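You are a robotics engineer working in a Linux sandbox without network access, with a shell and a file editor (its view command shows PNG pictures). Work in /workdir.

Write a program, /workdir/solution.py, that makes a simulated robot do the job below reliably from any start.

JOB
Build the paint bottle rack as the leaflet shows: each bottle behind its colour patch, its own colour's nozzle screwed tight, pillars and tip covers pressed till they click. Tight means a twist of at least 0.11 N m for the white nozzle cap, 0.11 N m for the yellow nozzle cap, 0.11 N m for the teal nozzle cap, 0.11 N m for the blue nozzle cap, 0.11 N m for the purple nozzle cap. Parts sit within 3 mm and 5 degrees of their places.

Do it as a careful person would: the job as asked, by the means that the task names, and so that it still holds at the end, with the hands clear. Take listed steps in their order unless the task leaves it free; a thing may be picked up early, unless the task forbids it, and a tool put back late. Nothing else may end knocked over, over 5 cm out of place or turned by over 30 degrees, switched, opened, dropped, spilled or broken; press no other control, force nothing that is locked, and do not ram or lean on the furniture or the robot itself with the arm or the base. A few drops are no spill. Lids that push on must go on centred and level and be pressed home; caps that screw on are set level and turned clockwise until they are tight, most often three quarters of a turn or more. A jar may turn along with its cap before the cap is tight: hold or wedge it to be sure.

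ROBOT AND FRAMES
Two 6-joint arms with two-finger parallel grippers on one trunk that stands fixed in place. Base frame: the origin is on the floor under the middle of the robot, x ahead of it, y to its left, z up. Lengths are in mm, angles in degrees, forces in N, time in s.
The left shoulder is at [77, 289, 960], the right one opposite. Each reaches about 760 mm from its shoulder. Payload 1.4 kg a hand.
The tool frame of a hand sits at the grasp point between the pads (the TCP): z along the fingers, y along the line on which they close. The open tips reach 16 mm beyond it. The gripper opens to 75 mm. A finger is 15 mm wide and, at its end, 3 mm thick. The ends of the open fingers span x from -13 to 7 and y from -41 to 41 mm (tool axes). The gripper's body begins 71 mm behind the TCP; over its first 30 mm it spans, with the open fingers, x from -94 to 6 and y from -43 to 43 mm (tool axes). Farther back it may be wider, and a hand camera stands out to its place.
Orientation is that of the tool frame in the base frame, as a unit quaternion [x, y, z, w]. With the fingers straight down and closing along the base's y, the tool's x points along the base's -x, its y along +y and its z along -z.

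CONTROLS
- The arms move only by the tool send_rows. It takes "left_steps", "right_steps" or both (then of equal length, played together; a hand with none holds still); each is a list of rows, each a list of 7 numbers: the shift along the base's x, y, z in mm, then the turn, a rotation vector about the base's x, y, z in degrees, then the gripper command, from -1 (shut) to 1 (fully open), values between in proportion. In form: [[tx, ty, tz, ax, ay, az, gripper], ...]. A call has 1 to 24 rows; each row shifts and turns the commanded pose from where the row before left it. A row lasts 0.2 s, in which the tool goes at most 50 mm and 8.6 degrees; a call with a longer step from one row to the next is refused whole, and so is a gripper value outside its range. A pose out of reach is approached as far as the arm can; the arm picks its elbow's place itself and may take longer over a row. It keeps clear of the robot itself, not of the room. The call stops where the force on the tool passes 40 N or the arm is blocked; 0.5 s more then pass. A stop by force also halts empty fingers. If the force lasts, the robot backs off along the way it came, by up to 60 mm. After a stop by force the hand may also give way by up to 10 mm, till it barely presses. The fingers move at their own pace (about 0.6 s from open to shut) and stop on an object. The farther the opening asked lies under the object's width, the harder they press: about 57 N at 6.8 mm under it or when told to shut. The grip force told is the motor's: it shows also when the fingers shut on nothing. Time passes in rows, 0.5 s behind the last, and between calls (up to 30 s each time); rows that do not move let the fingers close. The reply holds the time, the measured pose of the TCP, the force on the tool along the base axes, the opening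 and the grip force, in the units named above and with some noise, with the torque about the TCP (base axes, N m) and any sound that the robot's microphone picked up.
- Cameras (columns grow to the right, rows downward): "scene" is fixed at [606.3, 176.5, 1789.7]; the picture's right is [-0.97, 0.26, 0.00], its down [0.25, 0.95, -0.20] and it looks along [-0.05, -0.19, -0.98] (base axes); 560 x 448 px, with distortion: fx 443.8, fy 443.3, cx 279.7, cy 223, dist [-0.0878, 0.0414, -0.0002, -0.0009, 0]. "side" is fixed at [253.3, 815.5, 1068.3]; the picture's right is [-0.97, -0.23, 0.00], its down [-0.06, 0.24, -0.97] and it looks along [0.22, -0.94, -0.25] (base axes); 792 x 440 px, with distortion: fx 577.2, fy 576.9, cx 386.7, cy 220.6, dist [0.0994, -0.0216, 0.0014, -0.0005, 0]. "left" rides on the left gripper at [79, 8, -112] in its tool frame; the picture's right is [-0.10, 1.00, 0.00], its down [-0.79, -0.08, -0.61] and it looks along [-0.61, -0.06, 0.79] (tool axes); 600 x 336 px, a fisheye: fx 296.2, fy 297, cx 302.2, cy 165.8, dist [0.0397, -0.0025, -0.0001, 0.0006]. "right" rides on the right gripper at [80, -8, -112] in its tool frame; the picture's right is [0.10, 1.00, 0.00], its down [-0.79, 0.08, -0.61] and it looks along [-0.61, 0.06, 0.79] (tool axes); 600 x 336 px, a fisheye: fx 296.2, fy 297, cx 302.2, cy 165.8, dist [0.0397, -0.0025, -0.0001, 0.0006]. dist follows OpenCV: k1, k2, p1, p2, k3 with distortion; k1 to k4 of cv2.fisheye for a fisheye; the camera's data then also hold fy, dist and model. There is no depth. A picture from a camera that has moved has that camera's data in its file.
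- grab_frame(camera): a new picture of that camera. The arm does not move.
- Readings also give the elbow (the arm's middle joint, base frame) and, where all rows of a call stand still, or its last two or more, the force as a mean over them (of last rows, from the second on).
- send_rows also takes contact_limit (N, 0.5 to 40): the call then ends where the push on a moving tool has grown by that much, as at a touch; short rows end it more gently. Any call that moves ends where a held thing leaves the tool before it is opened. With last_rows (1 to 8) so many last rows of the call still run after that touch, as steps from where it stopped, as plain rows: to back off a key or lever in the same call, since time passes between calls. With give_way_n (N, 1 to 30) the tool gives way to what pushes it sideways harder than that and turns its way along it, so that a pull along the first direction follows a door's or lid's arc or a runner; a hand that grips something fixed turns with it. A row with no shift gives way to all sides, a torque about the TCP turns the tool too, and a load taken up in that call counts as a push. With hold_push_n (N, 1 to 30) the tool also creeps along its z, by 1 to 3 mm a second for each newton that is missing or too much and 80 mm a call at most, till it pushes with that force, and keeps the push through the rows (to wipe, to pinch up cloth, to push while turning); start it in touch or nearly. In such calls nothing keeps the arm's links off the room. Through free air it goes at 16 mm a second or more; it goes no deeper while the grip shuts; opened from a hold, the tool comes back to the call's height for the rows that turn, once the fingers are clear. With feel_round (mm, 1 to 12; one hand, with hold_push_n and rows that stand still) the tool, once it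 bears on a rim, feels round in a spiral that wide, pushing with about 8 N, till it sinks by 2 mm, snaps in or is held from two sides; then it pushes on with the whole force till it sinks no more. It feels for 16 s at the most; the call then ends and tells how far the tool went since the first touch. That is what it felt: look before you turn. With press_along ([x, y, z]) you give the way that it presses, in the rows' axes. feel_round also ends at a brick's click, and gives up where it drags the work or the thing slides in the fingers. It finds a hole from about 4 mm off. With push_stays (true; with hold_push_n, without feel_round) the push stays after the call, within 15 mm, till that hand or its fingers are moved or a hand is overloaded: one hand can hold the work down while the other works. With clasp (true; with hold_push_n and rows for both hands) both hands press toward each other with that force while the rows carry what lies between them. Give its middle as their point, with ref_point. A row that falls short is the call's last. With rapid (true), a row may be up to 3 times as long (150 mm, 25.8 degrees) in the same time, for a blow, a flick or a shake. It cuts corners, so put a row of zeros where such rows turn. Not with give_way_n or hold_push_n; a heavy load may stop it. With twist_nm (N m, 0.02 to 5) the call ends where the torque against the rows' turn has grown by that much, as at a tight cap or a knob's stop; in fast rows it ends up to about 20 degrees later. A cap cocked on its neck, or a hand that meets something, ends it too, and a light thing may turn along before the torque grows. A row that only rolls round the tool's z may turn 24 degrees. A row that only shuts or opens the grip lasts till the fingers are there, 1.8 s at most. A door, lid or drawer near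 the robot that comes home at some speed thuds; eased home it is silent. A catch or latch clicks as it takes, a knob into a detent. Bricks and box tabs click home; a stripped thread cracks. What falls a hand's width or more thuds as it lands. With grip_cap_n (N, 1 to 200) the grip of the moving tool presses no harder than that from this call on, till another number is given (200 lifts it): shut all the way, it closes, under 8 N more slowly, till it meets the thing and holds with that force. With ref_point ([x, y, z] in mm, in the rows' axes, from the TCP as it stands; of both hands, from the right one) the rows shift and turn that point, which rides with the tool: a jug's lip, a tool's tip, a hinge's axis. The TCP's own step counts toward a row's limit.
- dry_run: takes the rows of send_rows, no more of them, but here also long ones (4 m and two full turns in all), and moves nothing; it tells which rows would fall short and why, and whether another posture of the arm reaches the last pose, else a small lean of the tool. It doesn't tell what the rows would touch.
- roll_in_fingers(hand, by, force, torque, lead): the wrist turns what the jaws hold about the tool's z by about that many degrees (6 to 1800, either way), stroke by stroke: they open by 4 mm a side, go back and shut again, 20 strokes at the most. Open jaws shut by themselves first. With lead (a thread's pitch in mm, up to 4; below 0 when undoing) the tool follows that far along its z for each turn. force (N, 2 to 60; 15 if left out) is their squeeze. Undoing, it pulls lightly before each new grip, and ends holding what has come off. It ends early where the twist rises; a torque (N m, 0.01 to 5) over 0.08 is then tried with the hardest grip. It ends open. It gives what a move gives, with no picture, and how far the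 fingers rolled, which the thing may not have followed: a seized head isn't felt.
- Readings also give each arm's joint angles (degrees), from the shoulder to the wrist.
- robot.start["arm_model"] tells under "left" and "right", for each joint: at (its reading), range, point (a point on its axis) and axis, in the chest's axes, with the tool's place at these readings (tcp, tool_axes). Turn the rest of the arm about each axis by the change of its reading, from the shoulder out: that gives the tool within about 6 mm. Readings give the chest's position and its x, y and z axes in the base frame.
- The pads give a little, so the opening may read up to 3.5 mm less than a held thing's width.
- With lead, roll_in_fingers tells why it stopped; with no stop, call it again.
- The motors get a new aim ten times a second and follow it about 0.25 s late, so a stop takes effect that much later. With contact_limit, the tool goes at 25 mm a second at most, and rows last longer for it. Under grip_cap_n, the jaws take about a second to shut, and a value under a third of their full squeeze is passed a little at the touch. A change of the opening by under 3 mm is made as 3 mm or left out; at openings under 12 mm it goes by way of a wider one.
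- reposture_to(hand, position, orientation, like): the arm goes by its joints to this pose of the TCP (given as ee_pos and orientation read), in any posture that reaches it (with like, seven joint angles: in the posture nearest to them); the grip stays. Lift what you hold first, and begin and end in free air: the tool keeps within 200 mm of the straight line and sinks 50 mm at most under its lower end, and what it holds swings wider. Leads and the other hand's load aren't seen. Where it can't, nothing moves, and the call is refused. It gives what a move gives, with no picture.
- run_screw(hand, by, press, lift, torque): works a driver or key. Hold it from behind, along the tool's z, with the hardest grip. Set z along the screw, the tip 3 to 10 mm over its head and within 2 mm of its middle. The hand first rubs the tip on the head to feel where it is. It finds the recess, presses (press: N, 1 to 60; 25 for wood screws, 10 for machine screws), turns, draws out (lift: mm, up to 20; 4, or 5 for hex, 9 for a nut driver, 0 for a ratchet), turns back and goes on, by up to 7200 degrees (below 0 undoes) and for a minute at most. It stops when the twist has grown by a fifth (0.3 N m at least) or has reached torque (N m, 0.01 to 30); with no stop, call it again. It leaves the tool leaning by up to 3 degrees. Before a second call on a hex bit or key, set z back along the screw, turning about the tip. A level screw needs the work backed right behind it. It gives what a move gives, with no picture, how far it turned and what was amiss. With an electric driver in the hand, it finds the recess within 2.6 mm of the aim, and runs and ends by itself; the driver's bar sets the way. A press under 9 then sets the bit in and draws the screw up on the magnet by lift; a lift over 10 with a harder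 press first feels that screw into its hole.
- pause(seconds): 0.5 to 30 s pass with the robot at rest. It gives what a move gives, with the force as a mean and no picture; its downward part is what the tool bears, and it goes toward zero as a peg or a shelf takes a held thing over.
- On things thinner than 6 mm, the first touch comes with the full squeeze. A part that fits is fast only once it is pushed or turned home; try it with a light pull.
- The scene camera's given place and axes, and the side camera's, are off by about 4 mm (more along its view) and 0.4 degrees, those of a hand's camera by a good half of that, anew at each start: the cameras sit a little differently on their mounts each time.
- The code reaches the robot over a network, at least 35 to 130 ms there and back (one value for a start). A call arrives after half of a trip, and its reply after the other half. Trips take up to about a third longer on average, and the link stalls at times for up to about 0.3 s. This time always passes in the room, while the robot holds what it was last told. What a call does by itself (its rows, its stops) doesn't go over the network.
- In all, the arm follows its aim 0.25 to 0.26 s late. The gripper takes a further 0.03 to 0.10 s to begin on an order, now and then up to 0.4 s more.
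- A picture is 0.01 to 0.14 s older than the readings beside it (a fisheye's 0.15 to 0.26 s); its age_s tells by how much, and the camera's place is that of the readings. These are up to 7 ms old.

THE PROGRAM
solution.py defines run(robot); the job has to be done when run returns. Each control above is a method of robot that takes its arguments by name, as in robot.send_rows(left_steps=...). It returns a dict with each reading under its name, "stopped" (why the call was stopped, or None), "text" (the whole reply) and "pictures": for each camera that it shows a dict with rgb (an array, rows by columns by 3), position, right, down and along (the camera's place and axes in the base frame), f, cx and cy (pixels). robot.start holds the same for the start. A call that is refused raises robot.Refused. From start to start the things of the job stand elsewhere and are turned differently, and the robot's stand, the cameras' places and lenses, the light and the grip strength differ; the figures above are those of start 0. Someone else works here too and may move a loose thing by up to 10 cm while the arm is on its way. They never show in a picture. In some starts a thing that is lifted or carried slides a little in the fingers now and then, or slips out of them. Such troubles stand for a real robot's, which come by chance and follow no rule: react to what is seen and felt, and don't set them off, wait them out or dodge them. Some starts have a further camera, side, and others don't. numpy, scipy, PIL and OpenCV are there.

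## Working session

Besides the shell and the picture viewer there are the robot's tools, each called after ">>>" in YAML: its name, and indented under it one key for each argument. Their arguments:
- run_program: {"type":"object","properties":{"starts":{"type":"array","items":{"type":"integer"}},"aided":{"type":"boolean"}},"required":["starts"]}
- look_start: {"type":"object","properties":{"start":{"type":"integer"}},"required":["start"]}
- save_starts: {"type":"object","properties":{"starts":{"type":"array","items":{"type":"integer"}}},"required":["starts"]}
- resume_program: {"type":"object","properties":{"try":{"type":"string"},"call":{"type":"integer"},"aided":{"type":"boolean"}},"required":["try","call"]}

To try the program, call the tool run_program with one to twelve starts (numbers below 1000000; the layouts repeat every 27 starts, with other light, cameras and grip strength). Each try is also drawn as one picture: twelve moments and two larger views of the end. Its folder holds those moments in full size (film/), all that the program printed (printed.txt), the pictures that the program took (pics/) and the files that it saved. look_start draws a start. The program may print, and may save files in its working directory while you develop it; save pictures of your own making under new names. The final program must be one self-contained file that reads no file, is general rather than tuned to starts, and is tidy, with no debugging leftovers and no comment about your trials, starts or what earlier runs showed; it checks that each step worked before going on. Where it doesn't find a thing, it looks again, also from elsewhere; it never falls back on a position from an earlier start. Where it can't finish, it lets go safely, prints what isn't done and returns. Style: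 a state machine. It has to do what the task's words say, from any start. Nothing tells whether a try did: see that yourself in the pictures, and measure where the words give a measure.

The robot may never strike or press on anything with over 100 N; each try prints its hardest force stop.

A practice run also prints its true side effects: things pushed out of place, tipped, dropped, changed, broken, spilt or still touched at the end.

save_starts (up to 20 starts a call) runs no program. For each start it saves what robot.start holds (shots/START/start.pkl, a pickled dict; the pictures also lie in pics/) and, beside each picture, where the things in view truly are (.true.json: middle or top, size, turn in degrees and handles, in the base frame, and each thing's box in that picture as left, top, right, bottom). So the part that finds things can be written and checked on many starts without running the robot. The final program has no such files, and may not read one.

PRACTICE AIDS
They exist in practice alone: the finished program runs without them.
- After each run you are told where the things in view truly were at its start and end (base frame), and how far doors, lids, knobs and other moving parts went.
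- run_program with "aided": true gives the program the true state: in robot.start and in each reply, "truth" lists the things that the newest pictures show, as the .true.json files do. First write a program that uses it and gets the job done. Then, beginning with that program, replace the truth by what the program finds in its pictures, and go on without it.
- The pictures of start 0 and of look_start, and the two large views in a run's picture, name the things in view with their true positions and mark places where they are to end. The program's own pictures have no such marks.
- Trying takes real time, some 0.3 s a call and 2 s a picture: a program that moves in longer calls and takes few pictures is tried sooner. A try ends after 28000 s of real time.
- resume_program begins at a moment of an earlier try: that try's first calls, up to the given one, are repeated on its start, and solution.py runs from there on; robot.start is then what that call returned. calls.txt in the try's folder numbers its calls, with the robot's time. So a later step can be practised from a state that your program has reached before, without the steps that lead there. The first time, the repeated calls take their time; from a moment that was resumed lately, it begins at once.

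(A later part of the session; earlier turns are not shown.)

```bash
cd /workdir/dev/src; cat a_geometry.py b_kinematics.py c_arm.py
```

```text
import copy
import itertools

import cv2
import numpy as np
from scipy.optimize import least_squares
from scipy.spatial.transform import Rotation

UP = np.array([0.0, 0.0, 1.0])


def unit(v):
    v = np.asarray(v, float)
    return v / (np.linalg.norm(v, axis=-1, keepdims=True) + 1e-12)


def turn(w):
    """Rotation matrix of a rotation vector in degrees."""
    return Rotation.from_rotvec(np.asarray(w, float), degrees=True).as_matrix()


def turn_of(R):
    return Rotation.from_matrix(R).as_rotvec(degrees=True)


def about(axis, angle):
    """Rotation matrices about coordinate axis 0, 1 or 2, for any array of angles."""
    a = np.radians(angle)
    c, s = np.cos(a), np.sin(a)
    i, j = (axis + 1) % 3, (axis + 2) % 3
    R = np.zeros(np.shape(a) + (3, 3))
    R[..., axis, axis] = 1
    R[..., i, i] = R[..., j, j] = c
    R[..., j, i], R[..., i, j] = s, -s
    return R


def heading(v):
    return np.degrees(np.arctan2(v[..., 1], v[..., 0]))


def toward(azimuth):
    return about(2, azimuth)[:, 0]


def wrap(angle, period=360.0):
    return (angle + period / 2) % period - period / 2


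def angle_between(a, b):
    return float(np.degrees(np.arccos(np.clip(unit(a) @ unit(b), -1, 1))))


def swing(a, b):
    """The smallest rotation that takes direction a to direction b."""
    return turn(unit(np.cross(a, b)) * angle_between(a, b))


class Pose:
    """A rigid placement, or an array of them: position p and rotation R."""

    def __init__(self, p=(0, 0, 0), R=None):
        self.p = np.array(p, float)
        self.R = np.eye(3) if R is None else np.array(R, float)

    def __matmul__(self, other):
        return Pose(self.p + (self.R @ other.p[..., None])[..., 0], self.R @ other.R)

    def __call__(self, points):
        p = self.p if self.p.ndim == 1 else self.p[..., None, :]
        return np.asarray(points, float) @ np.swapaxes(self.R, -1, -2) + p

    def __getitem__(self, index):
        return Pose(self.p[index], self.R[index])

    def inv(self):
        back = np.swapaxes(self.R, -1, -2)
        return Pose(-(back @ self.p[..., None])[..., 0], back)

    def shifted(self, d):
        return Pose(self.p + d, self.R)

    def turned(self, R, centre):
        return Pose(centre + R @ (self.p - centre), R @ self.R)

    def nudged(self, x):
        return Pose(self.p + x[:3], turn(x[3:6]) @ self.R)

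    def to(self, other):
        """The nudge that leads to the other pose."""
        return np.r_[other.p - self.p, turn_of(other.R @ self.R.T)]


def spin(angle):
    """Poses turned about the upright axis."""
    return Pose(np.zeros(np.shape(angle) + (3,)), about(2, angle))
SIDE = {"left": 1.0, "right": -1.0}
JOINT_RANGE = np.array([[-148, 173], [-88, 118], [21, 175], [-88, 88], [2, 178], [-118, 118]], float)
LINKS = np.array([[20, 0, 0], [0, 0, 264], [245, 0, 60], [74, 0, 0], [0, 0, 0], [166.3, 0, -44]], float)
LINK_MASS = np.array([0, 1.4, 1.0, 0.45, 0.4, 0.7])
LINK_CENTRE = np.array([[0, 0, 0], [0, 0, 132], [122, 0, 30], [37, 0, 0], [30, 0, 0], [90, 0, 0]], float)
FLANGE = np.array([[0, 0, 1], [0, 1, 0], [-1, 0, 0]], float)
STIFFNESS = np.array([1.4, 1.4, 1.4, 0.175, 0.175, 0.175])


def hand_rotation(azimuth, lean, roll=0.0):
    """Fingers leaning from straight down toward the azimuth, the camera on the lower side."""
    return about(2, azimuth) @ about(1, 90 - lean) @ about(0, roll) @ FLANGE


def shoulder(hand):
    return np.array([60.0, 300.0 * SIDE[hand], 960.0])


def chain(hand, q):
    """Origins, frames and axes of the six joints and the tool's place, for any array of joint vectors."""
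    s = SIDE[hand]
    q = np.asarray(q, float)
    p = np.broadcast_to(shoulder(hand), q.shape[:-1] + (3,))
    R = np.eye(3)
    origins, frames, axes = [], [], []
    for j, (axis, sign, zero) in enumerate(((2, -s, 0), (1, 1, 0), (1, 1, 90), (1, 1, 0), (2, s, 90), (0, -s, 0))):
        R = R @ about(axis, sign * (q[..., j] - zero))
        origins.append(p)
        frames.append(R)
        axes.append(sign * R[..., axis])
        p = p + R @ LINKS[j]
    return np.stack(origins, -2), np.stack(frames, -3), np.stack(axes, -2), p, R @ FLANGE


def forward(hand, q):
    return Pose(*chain(hand, q)[3:])


def jacobian(hand, q, point=None):
    """Shift (mm) and turn (degrees) at the point for one degree of each joint."""
    origins, _, axes, tcp, _ = chain(hand, q)
    arms = (tcp if point is None else point) - origins
    return np.vstack([np.cross(axes, arms).T * np.pi / 180, axes.T])


def gravity_torque(hand, q):
    origins, frames, axes, _, _ = chain(hand, q)
    centres = origins + np.einsum("...jab,jb->...ja", frames, LINK_CENTRE)
    mass = LINK_MASS[::-1].cumsum()[::-1]
    moment = np.flip(np.flip(centres * LINK_MASS[:, None], -2).cumsum(-2), -2) - origins * mass[:, None]
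    return (axes * np.cross(moment, -0.00981 * UP)).sum(-1)


def inverse(hand, pose):
    """Joint angles for any array of tool poses; the elbow reads below its range where the arm is too short."""
    s = SIDE[hand]
    wrist = pose.p - 44 * pose.R[..., 0] - 166.3 * pose.R[..., 2] - shoulder(hand)
    azimuth = heading(wrist)
    local = about(2, -azimuth) @ pose.R
    yaw = np.degrees(np.arcsin(np.clip(local[..., 1, 2], -1, 1)))
    pitch = wrap(np.degrees(np.arctan2(-local[..., 2, 2], local[..., 0, 2])) - 90) + 90
    roll = np.degrees(np.arctan2(-local[..., 1, 0], local[..., 1, 1]))
    out = np.hypot(wrist[..., 0], wrist[..., 1]) - 20 - 74 * np.cos(np.radians(pitch))
    up = wrist[..., 2] + 74 * np.sin(np.radians(pitch))
    upper, fore = 264.0, np.hypot(245, 60)
    bend = np.arccos(np.clip((out * out + up * up - upper * upper - fore * fore) / (2 * upper * fore), -1, 1))
    q1 = np.degrees(np.arctan2(out, up) - np.arctan2(fore * np.sin(bend), upper + fore * np.cos(bend)))
    q2 = np.degrees(bend + np.arctan2(60, 245))
    return np.stack([-s * azimuth, q1, q2, pitch - q1 - q2 + 90, 90 + s * yaw, s * roll], -1)


def joint_margin(q):
    return np.minimum(q - JOINT_RANGE[:, 0], JOINT_RANGE[:, 1] - q).min(-1)


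def freedom(q):
    """How far the arm is from its limits: degrees for the joints, millimetres of spare reach for the elbow."""
    spare = 515.5 - 516.2 * np.cos(np.radians(q[..., 2] - 13.8) / 2)
    return np.minimum(np.minimum(joint_margin(q), spare), 76 - abs(q[..., 4] - 90))


def read_joints(reply, hand):
    """Joint angles refined with the finer readings of the tool's pose."""
    q = np.array(reply[hand + "_joint angles"], float)[[0, 1, 3, 4, 5, 6]]
    tool = forward(hand, q)
    R = Rotation.from_quat(reply[hand + "_orientation"]).as_matrix()
    weight = np.array([20.0] * 3 + [20.0] * 3)
    miss = np.r_[reply[hand + "_ee_pos"] - tool.p, turn_of(R @ tool.R.T)] * weight
    A = np.vstack([jacobian(hand, q) * weight[:, None], 30 * np.eye(6)])
    return q + np.linalg.lstsq(A, np.r_[miss, np.zeros(6)], rcond=None)[0]


class ArmModel:
    """Where the tool and its camera truly are for given joint readings.

    Parameters, six each: shift and turn of the arm's foot, zero errors of the joints,
    shift and turn of the camera on its mount, sag under gravity, and play in the gears.
    """

    PRIOR = np.r_[np.zeros(18), 0, 0.05, 0.05, 0.4, 0.4, 0, 0.1, 0.06, 0.04, 0.04, 0.05, 0.05]
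    SPREAD = np.r_[[12] * 3, [2] * 3, 1, [3] * 5, [1.5] * 3, [0.3] * 3,
                   0.01, 0.04, 0.04, 0.1, 0.15, 0.01, [0.03] * 6]

    def __init__(self, hand):
        s = SIDE[hand]
        self.hand = hand
        self.x = self.PRIOR.copy()
        view = np.array([[-0.0975 * s, -0.7873, -0.6089], [0.9953, -0.077 * s, -0.0597 * s], [0, -0.6118, 0.791]])
        self.nominal_mount = Pose([79.5, 7.7 * s, -112.4], Rotation.from_matrix(view).as_matrix())

    def tools(self, q, play=0.0, x=None):
        x = self.x if x is None else x
        bent = q + x[6:12] + x[18:24] * gravity_torque(self.hand, q) + x[24:30] * play
        _, _, _, p, R = chain(self.hand, bent)
        foot, origin = turn(x[3:6]), shoulder(self.hand)
        return (p - origin) @ foot.T + origin + x[:3], foot @ R

    def tool(self, q, play=0.0):
        return Pose(*self.tools(q, play))

    def mount(self, x=None):
        return self.nominal_mount.nudged((self.x if x is None else x)[12:18])

    def joints(self, pose, play=0.0):
        """Joint readings at which the tool truly has this pose."""
        x, origin = self.x, shoulder(self.hand)
        foot = turn(x[3:6])
        bent = inverse(self.hand, Pose((pose.p - origin - x[:3]) @ foot + origin, foot.T @ pose.R))
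        q = bent - x[6:12] - x[24:30] * play
        return q - x[18:24] * gravity_torque(self.hand, q)
class Trouble(Exception):
    """A step did not work out; the state that called it decides what to do next."""


class Arm:
    """Moves one arm along true poses, allowing for the friction in its soft joints."""

    def __init__(self, robot, hand):
        self.robot, self.hand = robot, hand
        self.model = ArmModel(hand)
        self.reply = robot.start
        self.q = read_joints(self.reply, hand)
        self.command = self.q.copy()
        self.lead = {1: np.array([0.17, 0.9, 0.7, 0.65, 0.6, 0.6]), -1: -np.array([0.17, 1.2, 0.8, 0.6, 0.6, 0.6])}
        self.play = np.zeros(6)
        self.seen = Pose()
        self.weight = 0.0
        self.grip = 1.0
        self.heard = ""

    @property
    def pose(self):
        """The tool's pose by the model, corrected by what was last seen nearby."""
        return self.seen @ self.model.tool(self.q, self.play)

    @property
    def opening(self):
        return self.reply[self.hand + "_grip_width"]

    def joints(self, pose):
        return self.model.joints(self.seen.inv() @ pose, self.play)

    def take(self, reply):
        before, self.reply = self.q, reply
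        self.q = read_joints(reply, self.hand)
        self.play = np.where(abs(self.q - before) > 0.3, np.sign(before - self.q), self.play)
        self.heard += " ".join(line for line in reply["text"].splitlines() if "sound" in line or "heard" in line)
        return reply

    def rows(self, rows, **options):
        for i in range(0, len(rows), 24):
            reply = self.take(self.robot.send_rows(**{self.hand + "_steps": rows[i:i + 24]}, **options))
            if reply["stopped"]:
                break
        return reply

    def still(self, count):
        return [[0.0] * 6 + [self.grip]] * count

    def rows_for(self, commands):
        rows, last = [], self.command
        for q in np.clip(commands, JOINT_RANGE[:, 0] + 0.5, JOINT_RANGE[:, 1] - 0.5):
            for parts in itertools.count(1):
                poses = forward(self.hand, np.linspace(last, q, parts + 1))
                steps = np.array([poses[i].to(poses[i + 1]) for i in range(parts)])
                if (np.linalg.norm(steps.reshape(-1, 2, 3), axis=2) < [48, 8.4]).all():
                    break
            rows += [step + [self.grip] for step in steps.tolist()]
            last = q
        self.command = last
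        return rows

    def drive(self, commands, rest=1, **options):
        """Send joint commands, one to a row; tells why they were stopped, if they were."""
        stopped = self.rows(self.rows_for(commands) + self.still(rest), **options)["stopped"]
        if stopped:
            print("STOP", stopped)
            self.resync()
        return stopped

    def resync(self):
        """Put the command where the arm stands."""
        tool = forward(self.hand, self.q)
        self.command = self.q.copy()
        self.take(self.robot.reposture_to(hand=self.hand, position=tool.p.tolist(),
                                          orientation=Rotation.from_matrix(tool.R).as_quat().tolist()))

    def spring(self, q, force, point=(0, 0, 0), twist=0.0):
        """How far the command has to lie beyond the joints for a force at a point of the tool and a twist about the upright."""
        J = jacobian(self.hand, q, forward(self.hand, q)(point))
        return (np.degrees(J[:3].T @ force) / 1000 + J[5] * twist) / STIFFNESS

    def aim(self, q, way):
        """The command that brings each joint to q from the given way; way 0 leaves it at rest."""
        up, down = self.lead[1], self.lead[-1]
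        return q + (up + down) / 2 + way * (up - down) / 2 + self.spring(q, self.weight * UP)

    def relax(self):
        self.drive([self.aim(self.q, 0)], rest=0)

    def follow(self, path, rest=1, learn=True, **options):
        """Go along joint readings, one to a row."""
        commands, start, anchor, way = [], self.q, self.q, np.zeros(6)
        for q in path:
            moving = abs(q - anchor) > 0.12
            way, anchor = np.where(moving, np.sign(q - anchor), way), np.where(moving, q, anchor)
            commands.append(self.aim(q, way))
        stopped = self.drive(commands, rest, **options)
        if learn and rest and not stopped:
            for j in np.nonzero(way * (self.q - start) > 1)[0]:
                self.lead[int(way[j])][j] += 0.3 * np.clip(path[-1][j] - self.q[j], -0.6, 0.6)
        return stopped

    def line(self, start, goal, step=25.0, twist=6.0):
        """Joint readings along a straight line of the tool."""
        way = start.to(goal)
        count = 1 + int(max(np.linalg.norm(way[:3]) / step, np.linalg.norm(way[3:]) / twist))
        return np.array([self.joints(start.nudged(way * (i + 1) / count)) for i in range(count)])

    def move(self, goal, step=25.0, **options):
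        path = self.line(self.pose, goal, step)
        if joint_margin(path).min() < 1:
            raise Trouble("out of reach")
        return self.follow(path, **options)

    def miss(self, held, goal):
        """How far a frame that rides with the tool is from the goal, and how each joint changes that."""
        nominal = forward(self.hand, self.q)
        J = jacobian(self.hand, self.q, nominal(held.p))
        return (self.pose @ held).to(goal), np.kron(np.eye(2), self.pose.R @ nominal.R.T) @ J

    def line_up(self, held, goal, weights, gap, tolerance=0.5):
        """Inch the joints till the shoulder alone can lower a held frame through the gap onto the goal."""
        weights = np.r_[1, 1, 1, weights]
        extra, last = np.zeros(6), np.zeros(6)
        for _ in range(10):
            miss, J = self.miss(held, goal)
            A, b = J * weights[:, None], miss * weights
            for joints, allowed in (([1], tolerance), ([1, 3, 4, 5], 0.7 * tolerance), (range(6), np.inf)):
                need = np.zeros(6)
                need[joints] = np.linalg.solve(A[:, joints].T @ A[:, joints] + 0.02 * np.eye(len(joints)), A[:, joints].T @ b)
                if np.linalg.norm(A @ need - b) < allowed:
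                    break
            need[1] += gap / J[2, 1]
            effect = np.linalg.norm(A - np.outer(A[:, 1], A[:, 1] @ A) / (A[:, 1] @ A[:, 1]), axis=0)
            effect[1] = 0.5 * tolerance * abs(J[2, 1]) / (0.4 * gap)
            way = np.sign(need) * (abs(need) * effect > 0.5 * tolerance)
            if not way.any():
                return True
            extra, before = np.where(way == last, extra, 0), self.q
            self.drive([self.aim(self.q + abs(way) * need + way * extra, way)])
            extra, last = np.where(way * (self.q - before) < 0.08, extra + 0.15, 0), way
        return False

    def lower(self, held, goal, beyond):
        """Lower a held frame with the shoulder alone, to the goal's height and some way beyond."""
        miss, J = self.miss(held, goal)
        shoulder_only = np.eye(6)[1]
        angles = np.linspace(0, (miss[2] - beyond) / J[2, 1], 6)[1:]
        return self.drive([self.aim(self.q + a * shoulder_only, shoulder_only) for a in angles])

    def press(self, goal, point, force, rows=3, rest=1):
        """Aim at the goal and push down on a point of the tool with this force, without leaning the hand."""
        q = self.joints(goal)
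        push = 1.07 * self.spring(q, -force * UP, point)
        return self.drive(np.linspace(self.command, self.aim(q, np.tanh(push) / 2) + push, rows + 1)[1:], rest)

    def set_opening(self, width, force=None, rows=1):
        self.grip = float(np.clip(width / 37.5 - 1, -1, 1))
        return self.rows(self.still(rows), **({} if force is None else {"grip_cap_n": force}))

    def solids(self):
        origins = chain(self.hand, self.q)[0]
        links = [Solid(Pose((a + b) / 2, swing(UP, b - a)), [50, 50, np.linalg.norm(b - a) / 2 + 40], True)
                 for a, b in (origins[1:3], origins[2:4])]
        return links + [box(-94, 100, -50, 50, -240, 16).at(self.pose)]
```

```bash
cd /workdir/dev/src; cat d_shapes.py e_parts.py f_sight.py
```

```text
TABLE = 720.0
FINGER = np.array([  # z, x of the sloping edge, thickness
    [16, -4, 3], [12, -8, 3.5], [8, -12, 4.5], [4, -15.5, 5.5], [0, -19, 6.5], [-6, -25, 8], [-13, -33, 10],
    [-21, -43, 12.5], [-30, -55, 16], [-41, -70, 20], [-54, -92, 26], [-62, -92, 26]], float)
FINGER_EDGE = 6.5


class Solid:
    """A box or an upright cylinder, by its centre and half sizes."""

    def __init__(self, pose, half, is_round=False):
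        self.pose, self.half, self.is_round = pose, np.array(half, float), is_round

    def at(self, pose):
        return Solid(pose @ self.pose, self.half, self.is_round)

    def distance(self, points):
        local = abs((points - self.pose.p) @ self.pose.R)
        if self.is_round:
            local[..., 0], local[..., 1] = np.hypot(local[..., 0], local[..., 1]), -1e3
        d = local - self.half
        return np.sqrt((np.maximum(d, 0) ** 2).sum(-1)) + np.minimum(d.max(-1), 0)

    def hides(self, points, eye, margin):
        """Which points lie behind the solid, grown by the margin, as seen from the eye."""
        start = (points - self.pose.p) @ self.pose.R
        way = (eye - points) @ self.pose.R + 1e-9
        half = self.half + margin
        low, high = np.sort([(-half - start) / way, (half - start) / way], axis=0)
        enter, leave = low.max(-1), high.min(-1)
        if self.is_round:
            a, b = (way[:, :2] ** 2).sum(1), (way[:, :2] * start[:, :2]).sum(1)
            root = np.sqrt(np.maximum(b * b - a * ((start[:, :2] ** 2).sum(1) - half[0] ** 2), 0))
            enter, leave = np.maximum(enter, (-b - root) / a), np.minimum(leave, (-b + root) / a)
        return (leave > np.maximum(enter, 0)) & (enter < 1)


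def box(x0, x1, y0, y1, z0, z1):
    return Solid(Pose([(x0 + x1) / 2, (y0 + y1) / 2, (z0 + z1) / 2]), [(x1 - x0) / 2, (y1 - y0) / 2, (z1 - z0) / 2])


def cylinder(radius, z0, z1, x=0.0, y=0.0):
    return Solid(Pose([x, y, (z0 + z1) / 2]), [radius, radius, (z1 - z0) / 2], True)


def finger_balls(opening):
    """Points (x, y, z, radius) on both fingers, in tool axes."""
    balls = []
    for z, back, thick in FINGER:
        for x in np.linspace(back, FINGER_EDGE, 3 if z > 6 else 4 if z > -25 else 6):
            balls += [[x, s * (opening / 2 + t), z, 0] for s in (-1, 1) for t in (0, thick)]
    return np.array(balls)


def body_balls(hand):
    """Balls that fill the gripper's body, its motors and its camera, in tool axes."""
    y = 8.3 * SIDE[hand]
    balls = [[x, v, -74.5, 13] for x in np.linspace(-84, -4, 6) for v in np.linspace(-33, 33, 5)]
    balls += [[-44, 0, z, 31] for z in (-100, -125, -150, -172)] + [[-83, 0, -97, 18]]
    balls += [[x, y / 2, -124, 8] for x in range(-10, 80, 11)] + [[86.2, y, -121.1, 12]]
    balls += [[86.2 + dx, y + dy, -121.1 + dz, 2] for dy in (-11, 11) for dx, dz in ((15, 2), (-15, -2), (2, -15), (-2, 15))]
    return np.array(balls, float)


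def link_balls(hand, q):
    """Balls round the wrist motors and the forearm, in the base frame."""
    origins, frames, _, _, _ = chain(hand, q)
    elbow, pitch, yaw = origins[..., 2, :], origins[..., 3, :], origins[..., 4, :]
    centres = [yaw + 70 * frames[..., 3, :, 2], pitch + 30 * frames[..., 3, :, 2]]
    centres += [pitch + t * (elbow - pitch) for t in (0, 0.2, 0.4, 0.6, 0.8, 1)]
    return np.stack(centres, -2), np.array([40, 45] + [48] * 6, float)


def gaps(points, radii, solids, limit=30.0):
    """Smallest gap to the solids for each set of balls (points: sets by balls by 3)."""
    gap = np.full(len(points), limit)
    for solid in solids:
        reach = abs(solid.pose.R) @ solid.half + limit
        near = (abs(points - solid.pose.p) < reach + radii[:, None]).all(-1)
        sets, balls = np.nonzero(near)
        np.minimum.at(gap, sets, solid.distance(points[sets, balls]) - radii[balls])
    return gap
COLOURS = ("white", "yellow", "teal", "blue", "purple")
PAINT = {"white": (200, 200, 200), "yellow": (195, 165, 30), "teal": (25, 145, 155), "blue": (45, 90, 175),
         "purple": (95, 65, 160), "dark": (55, 55, 62)}
ANY, SKIP = np.zeros(3), np.full(3, np.nan)
LIGHTER = unit([1, 1, 1])
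X, Y = np.eye(3)[:2]

BASE_TOP = 742.6
SLOTS = dict(zip(COLOURS, (120.0, 60.0, 0.0, -60.0, -120.0)))
STUDS = [np.array([x, y, 0.0]) for x in (18, -18) for y in (161, -161)]
PATCH_X = -42.4
PILLAR_BODY = 42.0
DECK_THICK = 8.0


def leaving(colour):
    """The step in colour on leaving a part of this colour for a light background."""
    step = np.array([200, 195, 185]) - PAINT[colour]
    return ANY if colour == "white" else unit(step - 0.8 * step.mean())


class Shape:
    """The edges that a thing shows and the room that it takes, in its own frame.

    A ridge is a row of: point, direction, the normals of the faces on both sides, the way across,
    rounding, and the colour steps expected where it is an outline and where both faces show.
    A flank is a row of: point on an upright axis, radius, slope and the expected colour step.
    """

    def __init__(self, solids):
        self.solids = solids
        self.ridges, self.flanks = np.zeros((0, 22)), np.zeros((0, 8))

    def add_ridges(self, points, along, face, other, across, rounding=0.0, outline=SKIP, crease=SKIP):
        columns = [np.broadcast_to(c, points.shape) for c in (points, along, face, other, across, outline, crease)]
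        self.ridges = np.vstack([self.ridges, np.hstack(columns + [np.full((len(points), 1), rounding)])])

    def add_line(self, a, b, spacing, *faces, **steps):
        a, b = np.array(a, float), np.array(b, float)
        count = max(2, int(np.linalg.norm(b - a) / spacing))
        self.add_ridges(a + np.outer((np.arange(count) + 0.5) / count, b - a), unit(b - a), *faces, **steps)

    def add_rectangle(self, centre, half, spacing, wall=1, face=UP, trim=1.0, **steps):
        """A level outline: of a block (wall 1), of a hole (wall -1) or of a print (wall 0)."""
        for out, along in ((X, Y), (-X, Y), (Y, X), (-Y, X)):
            middle, end = centre + out * np.r_[half, 0], along * (np.r_[half, 0] - trim)
            self.add_line(middle - end, middle + end, spacing, face, wall * out if wall else face, (wall or 1) * out, **steps)
        return self

    def add_circle(self, centre, radius, face, other, **steps):
        """Faces are given as (outward, upward) normals."""
        frames = about(2, np.arange(0, 360, 360 / int(10 + 2 * radius)))
        face, other = (frames @ unit([f[0], 0, f[1]]) for f in (face, other))
        self.add_ridges(centre + radius * frames[:, :, 0], frames[:, :, 1], face, other, other - face, **steps)

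    def add_turned(self, profile, step, centre=np.zeros(3), standing=False):
        """A body of revolution from (radius, height) points, bottom first."""
        points = np.array([(0, profile[0][1])] + list(profile) + [(0, profile[-1][1])], float)
        runs = np.diff(points, axis=0)
        normals = unit(runs[:, ::-1] * [1, -1])
        for i, (radius, z) in enumerate(points[1:-1]):
            if runs[i, 0] * runs[i + 1, 1] - runs[i, 1] * runs[i + 1, 0] > 0 and not (standing and i == 0 and step is SKIP):
                self.add_circle(centre + z * UP, radius, normals[i], normals[i + 1], outline=step)
        for start, run in zip(points, runs):
            count = int(round(run[1] / 2))
            for t in (np.arange(count) + 0.5) / max(count, 1):
                radius, z = start + t * run
                self.flanks = np.vstack([self.flanks, np.r_[centre + z * UP, radius, -run[0] / run[1], step]])
        return self

    def edges(self, eye):
        """Points, directions, outward ways and colour steps of the edges that show from the eye."""
        point, along, face, other, across, outline, crease, rounding = np.split(self.ridges, range(3, 22, 3), 1)
        sight = unit(eye - point)
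        front, other_front = (face * sight).sum(1) > 0.02, (other * sight).sum(1) > 0.02
        normal = unit(np.cross(along, sight))
        is_outline = (front != other_front)[:, None]
        normal *= np.sign((normal * np.where(is_outline, face + other, across)).sum(1, keepdims=True))
        step = np.where(is_outline, outline, crease)
        rows = [np.hstack([point + rounding * normal, along, normal, step])[(front | other_front) & ~np.isnan(step[:, 0])]]
        centre, radius, slope, step = np.split(self.flanks, (3, 4, 5), 1)
        sight = eye - centre
        cosine = (radius - slope * sight[:, 2:]) / (np.hypot(sight[:, :1], sight[:, 1:2]) + 1e-6)
        level = unit(sight * [1, 1, 0])
        for side in (-1, 1):
            out = cosine * level + side * np.sqrt(np.maximum(1 - cosine ** 2, 0)) * np.cross(UP, level)
            rows.append(np.hstack([centre + radius * out, unit(UP - slope * out), out, step])[abs(cosine[:, 0]) < 0.98])
        rows = np.vstack(rows)
        for solid in self.solids:
            rows = rows[~solid.hides(rows[:, :3], eye, -0.3)]
        return np.split(rows, (3, 6, 9), 1)


def base_shape(g=(-55.3, 40.0, 177.65, 2.1, -42.85, 8.4, 26.07, 3.88, 9.93, 11.7, 2.48, 60.08, 0.15, -0.2)):
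    front, back, end, rounding = g[:4]
    shape = Shape([box(front, back, -end, end, TABLE - BASE_TOP, 0)] + [cylinder(3.6, 0, 10, *s[:2]) for s in STUDS])
    shape.solids[0].half -= 0.6
    shape.add_rectangle([(front + back) / 2, 0, -rounding], [(back - front) / 2 - rounding, end - rounding], 5,
                        rounding=rounding, outline=ANY)
    for colour in COLOURS[1:]:
        shape.add_rectangle([g[4], SLOTS[colour] * g[11] / 60 + g[12], g[13]], g[5:7], 3.5, wall=0, crease=leaving(colour))
    for stud in STUDS:
        shape.add_turned([(g[7], 0), (g[7], g[8]), (g[10], g[9])], ANY, stud)
    return shape


def deck_shape(colour=None, g=(28.85, 174.1, 21.35, 4.6, 18, 161)):
    bars = [box(-29, 29, y + 21.3, y + 38.7, 0, DECK_THICK) for y in (-120, -60, 0, 60)]
    rails = [box(x - 3.85, x + 3.85, -174, 174, 0, DECK_THICK) for x in (-25.15, 25.15)]
    shape = Shape(bars + rails + [box(-29, 29, y - 16.35, y + 16.35, 0, DECK_THICK) for y in (-157.65, 157.65)])
    top = DECK_THICK * UP
    shape.add_rectangle(top, g[:2], 6, outline=unit([-0.5, 0, 1]), crease=-LIGHTER)
    for y in SLOTS.values():
        shape.add_rectangle(top + y * Y, [g[2], g[2]], 6, wall=-1, trim=2, crease=-LIGHTER)
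    for stud in STUDS:
        shape.add_circle(top + np.sign(stud) * [g[4], g[5], 0], g[3], (0, 1), (-1, 0), crease=-LIGHTER)
    return shape


def pillar_shape(colour=None, g=(8.85, PILLAR_BODY, 3.92, 51.85, 2.05, 53.8)):
    shape = Shape([cylinder(g[0], 0, g[1]), cylinder(g[2], g[1], g[5] - 1.5)])
    return shape.add_turned([(g[0], 0), (g[0], g[1]), (g[2], g[1]), (g[2], g[3]), (g[4], g[5])], LIGHTER)


def cap_shape(colour, g=(15.3, 16.1, 14, 17.9, 5.7, 3.27, 30.3, 2.8, 39.7, 1.2, 42.5)):
    shape = Shape([cylinder(g[0], 0, g[1] + 0.5), cylinder(3, g[1], g[8] + 1)])
    return shape.add_turned([(g[0], 0), (g[0], g[1]), (g[2], g[3]), (g[4], g[3]), (g[5], g[6]), (g[7], g[8]), (g[9], g[10])],
                            leaving(colour))


def cover_shape(colour, g=(6.7, 17.3, 4.6, 19.2)):
    return Shape([cylinder(g[0], 0, g[1] + 0.5)]).add_turned([(g[0], 0), (g[0], g[1]), (g[2], g[3])], leaving(colour))


def bottle_shape(colour, g=(19.6, 4.6, 78.2, 86, 11.65, 95.8, 108.8, 2.5)):
    half, rounding, band, shoulder = g[:4]
    shape = Shape([box(-half + 1.2, half - 1.2, -half + 1.2, half - 1.2, 0, shoulder + 3), cylinder(g[4], shoulder, g[6])])
    for a, b in ((X, Y), (Y, -X), (-X, -Y), (-Y, X)):
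        corner = (half - rounding) * (a + b)
        shape.add_line(corner + 3 * UP, corner + shoulder * UP, 4, a, b, b - a, rounding=rounding, outline=ANY)
        if colour != "white":
            for z, way in ((band, UP), (g[7], -UP)):
                middle, end = half * a + z * UP, (half - rounding - 1) * b
                shape.add_line(middle - end, middle + end, 3, a, a, way, crease=leaving(colour))
    return shape.add_turned([(g[4], g[5]), (g[4], g[6])], ANY)
class View:
    """A picture of a hand's camera, with the arm's readings and the part that the hand leaves free."""

    def __init__(self, picture, model, play, opening):
        self.rgb = np.ascontiguousarray(picture["rgb"])
        self.focal = np.array([picture["f"], picture["fy"]])
        self.centre = np.array([picture["cx"], picture["cy"]])
        self.bend = np.r_[picture["dist"][::-1], 1.0]
        axes = np.array([picture["right"], picture["down"], picture["along"]]).T
        read = Pose(picture["position"], Rotation.from_matrix(axes).as_matrix())
        self.q = inverse(model.hand, read @ model.nominal_mount.inv())
        self.model, self.play, self.opening = model, play, opening
        self.correction = Pose()
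        self.room = self.room_beside_hand()

    @property
    def pose(self):
        return self.model.tool(self.q, self.play) @ self.model.mount() @ self.correction

    def pixels(self, local):
        across = np.hypot(local[..., :1], local[..., 1:2]) + 1e-9
        angle = np.arctan2(across, local[..., 2:])
        return local[..., :2] / across * angle * np.polyval(self.bend, angle ** 2) * self.focal + self.centre

    def project(self, points):
        return self.pixels(self.pose.inv()(points))

    def on_level(self, pixels, z):
        """Where the rays of these pixels meet a level plane."""
        flat = (np.asarray(pixels, float) - self.centre) / self.focal
        bent = angle = np.linalg.norm(flat, axis=-1, keepdims=True) + 1e-9
        for _ in range(5):
            angle = bent / np.polyval(self.bend, angle ** 2)
        pose = self.pose
        rays = np.concatenate([flat / bent * np.sin(angle), np.cos(angle)], -1) @ pose.R.T
        return pose.p + rays * (z - pose.p[2]) / np.minimum(rays[..., 2:], -1e-3)

    def room_beside_hand(self):
        """For each pixel, how far it is from the hand and from the picture's border."""
        free = np.pad(np.ones(np.array(self.rgb.shape[:2]) - 2, np.uint8), 1)
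        to_camera = self.model.mount().inv()
        hulls = [[[x, y, z] for x in (-94, 9) for y in np.linspace(-46, 46, 7) for z in (-62, -88)]]
        for side, pair in itertools.product((-1, 1), zip(FINGER, np.vstack([FINGER[1:], [-88, -92, 26]]))):
            hulls.append([[x, side * (self.opening / 2 + y), z] for z, back, thick in pair
                          for x in (back, FINGER_EDGE) for y in (0, thick)])
        for hull in hulls:
            cv2.fillConvexPoly(free, cv2.convexHull(self.pixels(to_camera(hull)).round().astype(np.int32)), 0)
        return cv2.distanceTransform(free, cv2.DIST_L2, 3)

    def sample(self, image, pixels):
        pixels = pixels.astype(np.float32)
        return cv2.remap(image, pixels[..., 0], pixels[..., 1], cv2.INTER_LINEAR)

    def find_edges(self, shape, local, reach, solids):
        """Look across each expected edge of a shape (placed in the camera's frame) for the true one."""
        eye = local.inv().p
        points, along, out, steps = shape.edges(eye)
        at = self.pixels(local(points))
        keep = self.sample(self.room, at[None])[0] > 3 if len(at) else np.zeros(0, bool)
        pose = self.pose
        for solid in solids:
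            keep[keep] = ~solid.hides((pose @ local)(points[keep]), pose.p, 1.0)
        points, along, out, steps, at = (a[keep] for a in (points, along, out, steps, at))
        if not len(points):
            return points, at, at, 0
        tangent = unit(self.pixels(local(points + 0.2 * along)) - at)
        normal = tangent[:, ::-1] * [-1, 1]
        normal *= np.sign(((self.pixels(local(points + 0.2 * out)) - at) * normal).sum(1, keepdims=True))
        offsets = np.arange(-reach - 1.5, reach + 1.6, 0.5)
        grid = at[:, None] + offsets[:, None] * normal[:, None]
        image = self.rgb.astype(np.float32)
        profile = sum(self.sample(image, grid + t * tangent[:, None]) for t in (-1, 0, 1)) / 3
        slope = profile[:, 4:] + profile[:, 3:-1] - profile[:, 1:-3] - profile[:, :-4]
        strength = np.where(steps.any(1)[:, None], np.einsum("nkc,nc->nk", slope, steps), np.linalg.norm(slope, axis=2))
        before, peak, after = strength[:, :-2], strength[:, 1:-1], strength[:, 2:]
        offsets = offsets[3:-3]
        valid = (peak >= before) & (peak >= after) & (peak > 18) & (self.sample(self.room, grid[:, 3:-3]) > 2.5)
        best = (valid * np.sqrt(abs(peak)) * np.exp(-0.5 * (offsets / reach) ** 2)).argmax(1)
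        index = np.arange(len(points)), best
        shift = offsets[best] + 0.25 * (before - after)[index] / ((before + after - 2 * peak)[index] - 1e-6)
        found = valid[index]
        return points[found], (at + shift[:, None] * normal)[found], normal[found], len(points)


class Fit:
    """Adjusts numbers until shapes lie on their edges in pictures.

    sights holds (view, shape, solids that may hide it); place(x) gives each shape's pose in its camera's frame.
    """

    def __init__(self, sights, place, spread, reaches=(5, 3, 2, 1.5), start=None):
        spread = np.asarray(spread, float)
        self.x = np.zeros(len(spread)) if start is None else np.array(start, float)
        for reach in reaches:
            found = [view.find_edges(shape, local, reach, solids)
                     for (view, shape, solids), local in zip(sights, place(self.x))]

            def misses(x):
                return np.concatenate([((view.pixels(local(points)) - at) * normal).sum(1)
                                       for (view, _, _), local, (points, at, normal, _) in zip(sights, place(x), found)])

            miss = misses(self.x)
            slope = np.stack([(misses(self.x + 0.01 * e) - miss) / 0.01 for e in np.eye(len(spread))], 1)
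            change = np.zeros(len(spread))
            for scale in np.geomspace(reach / 1.5, reach / 4, 5):
                weight = 4 / (1 + ((miss + slope @ change) / scale) ** 2)
                self.information = slope.T @ (weight[:, None] * slope)
                change = -np.linalg.solve(self.information + np.diag(spread ** -2), slope.T @ (weight * miss) + self.x / spread ** 2)
            self.x = self.x + change
        self.found, self.miss = found, misses(self.x)
        self.expected = sum(f[3] for f in found)
        self.count = int((abs(self.miss) < 0.8).sum())
        self.support = self.count / max(self.expected, 1)
        self.doubt = np.sqrt(np.diag(np.linalg.inv(self.information + np.diag(spread ** -2))))


def fit_camera(view, marks, spread=(3, 3, 3, 0.7, 0.7, 0.7), reaches=(7, 5, 3, 2, 1.5)):
    """Fit the camera's place to marks, each a shape with its known pose and the solids that may hide it."""
    start = view.pose

    def place(x):
        seen_from = start.nudged(x).inv()
        return [seen_from @ pose for _, pose, _ in marks]

    fit = Fit([(view, shape, solids) for shape, _, solids in marks], place, spread, reaches)
    fit.camera = start.nudged(fit.x)
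    return fit


def fit_resting(thing, views, solids, spread, height_spread, reaches=(7, 5, 3, 2, 1.5)):
    """Fit the place and turn of a part that rests on something level."""
    cameras, start, centre = [view.pose.inv() for view in views], thing.pose, thing.centre

    def pose(x):
        return start.turned(about(2, x[2]), centre).shifted(x[[0, 1, 3]])

    fit = Fit([(view, thing.shape, solids) for view in views], lambda x: [camera @ pose(x) for camera in cameras],
              [spread, spread, 2 * spread, height_spread], reaches)
    fit.pose = pose(fit.x)
    return fit


def fit_held(thing, view, held):
    """Fit how a part sits in the fingers; between their flat pads it can only slide and swivel."""
    camera = view.model.mount().inv()

    def pose(x):
        return held.turned(turn(x[3:]), np.array([0, 0, 8.0])).shifted(x[:3])

    fit = Fit([(view, thing.shape, [])], lambda x: [camera @ pose(x)], [1.5, 0.7, 1.5, 0.4, 0.8, 0.4], (7, 5, 3, 2, 1.5))
    fit.pose = pose(fit.x)
    return fit
```

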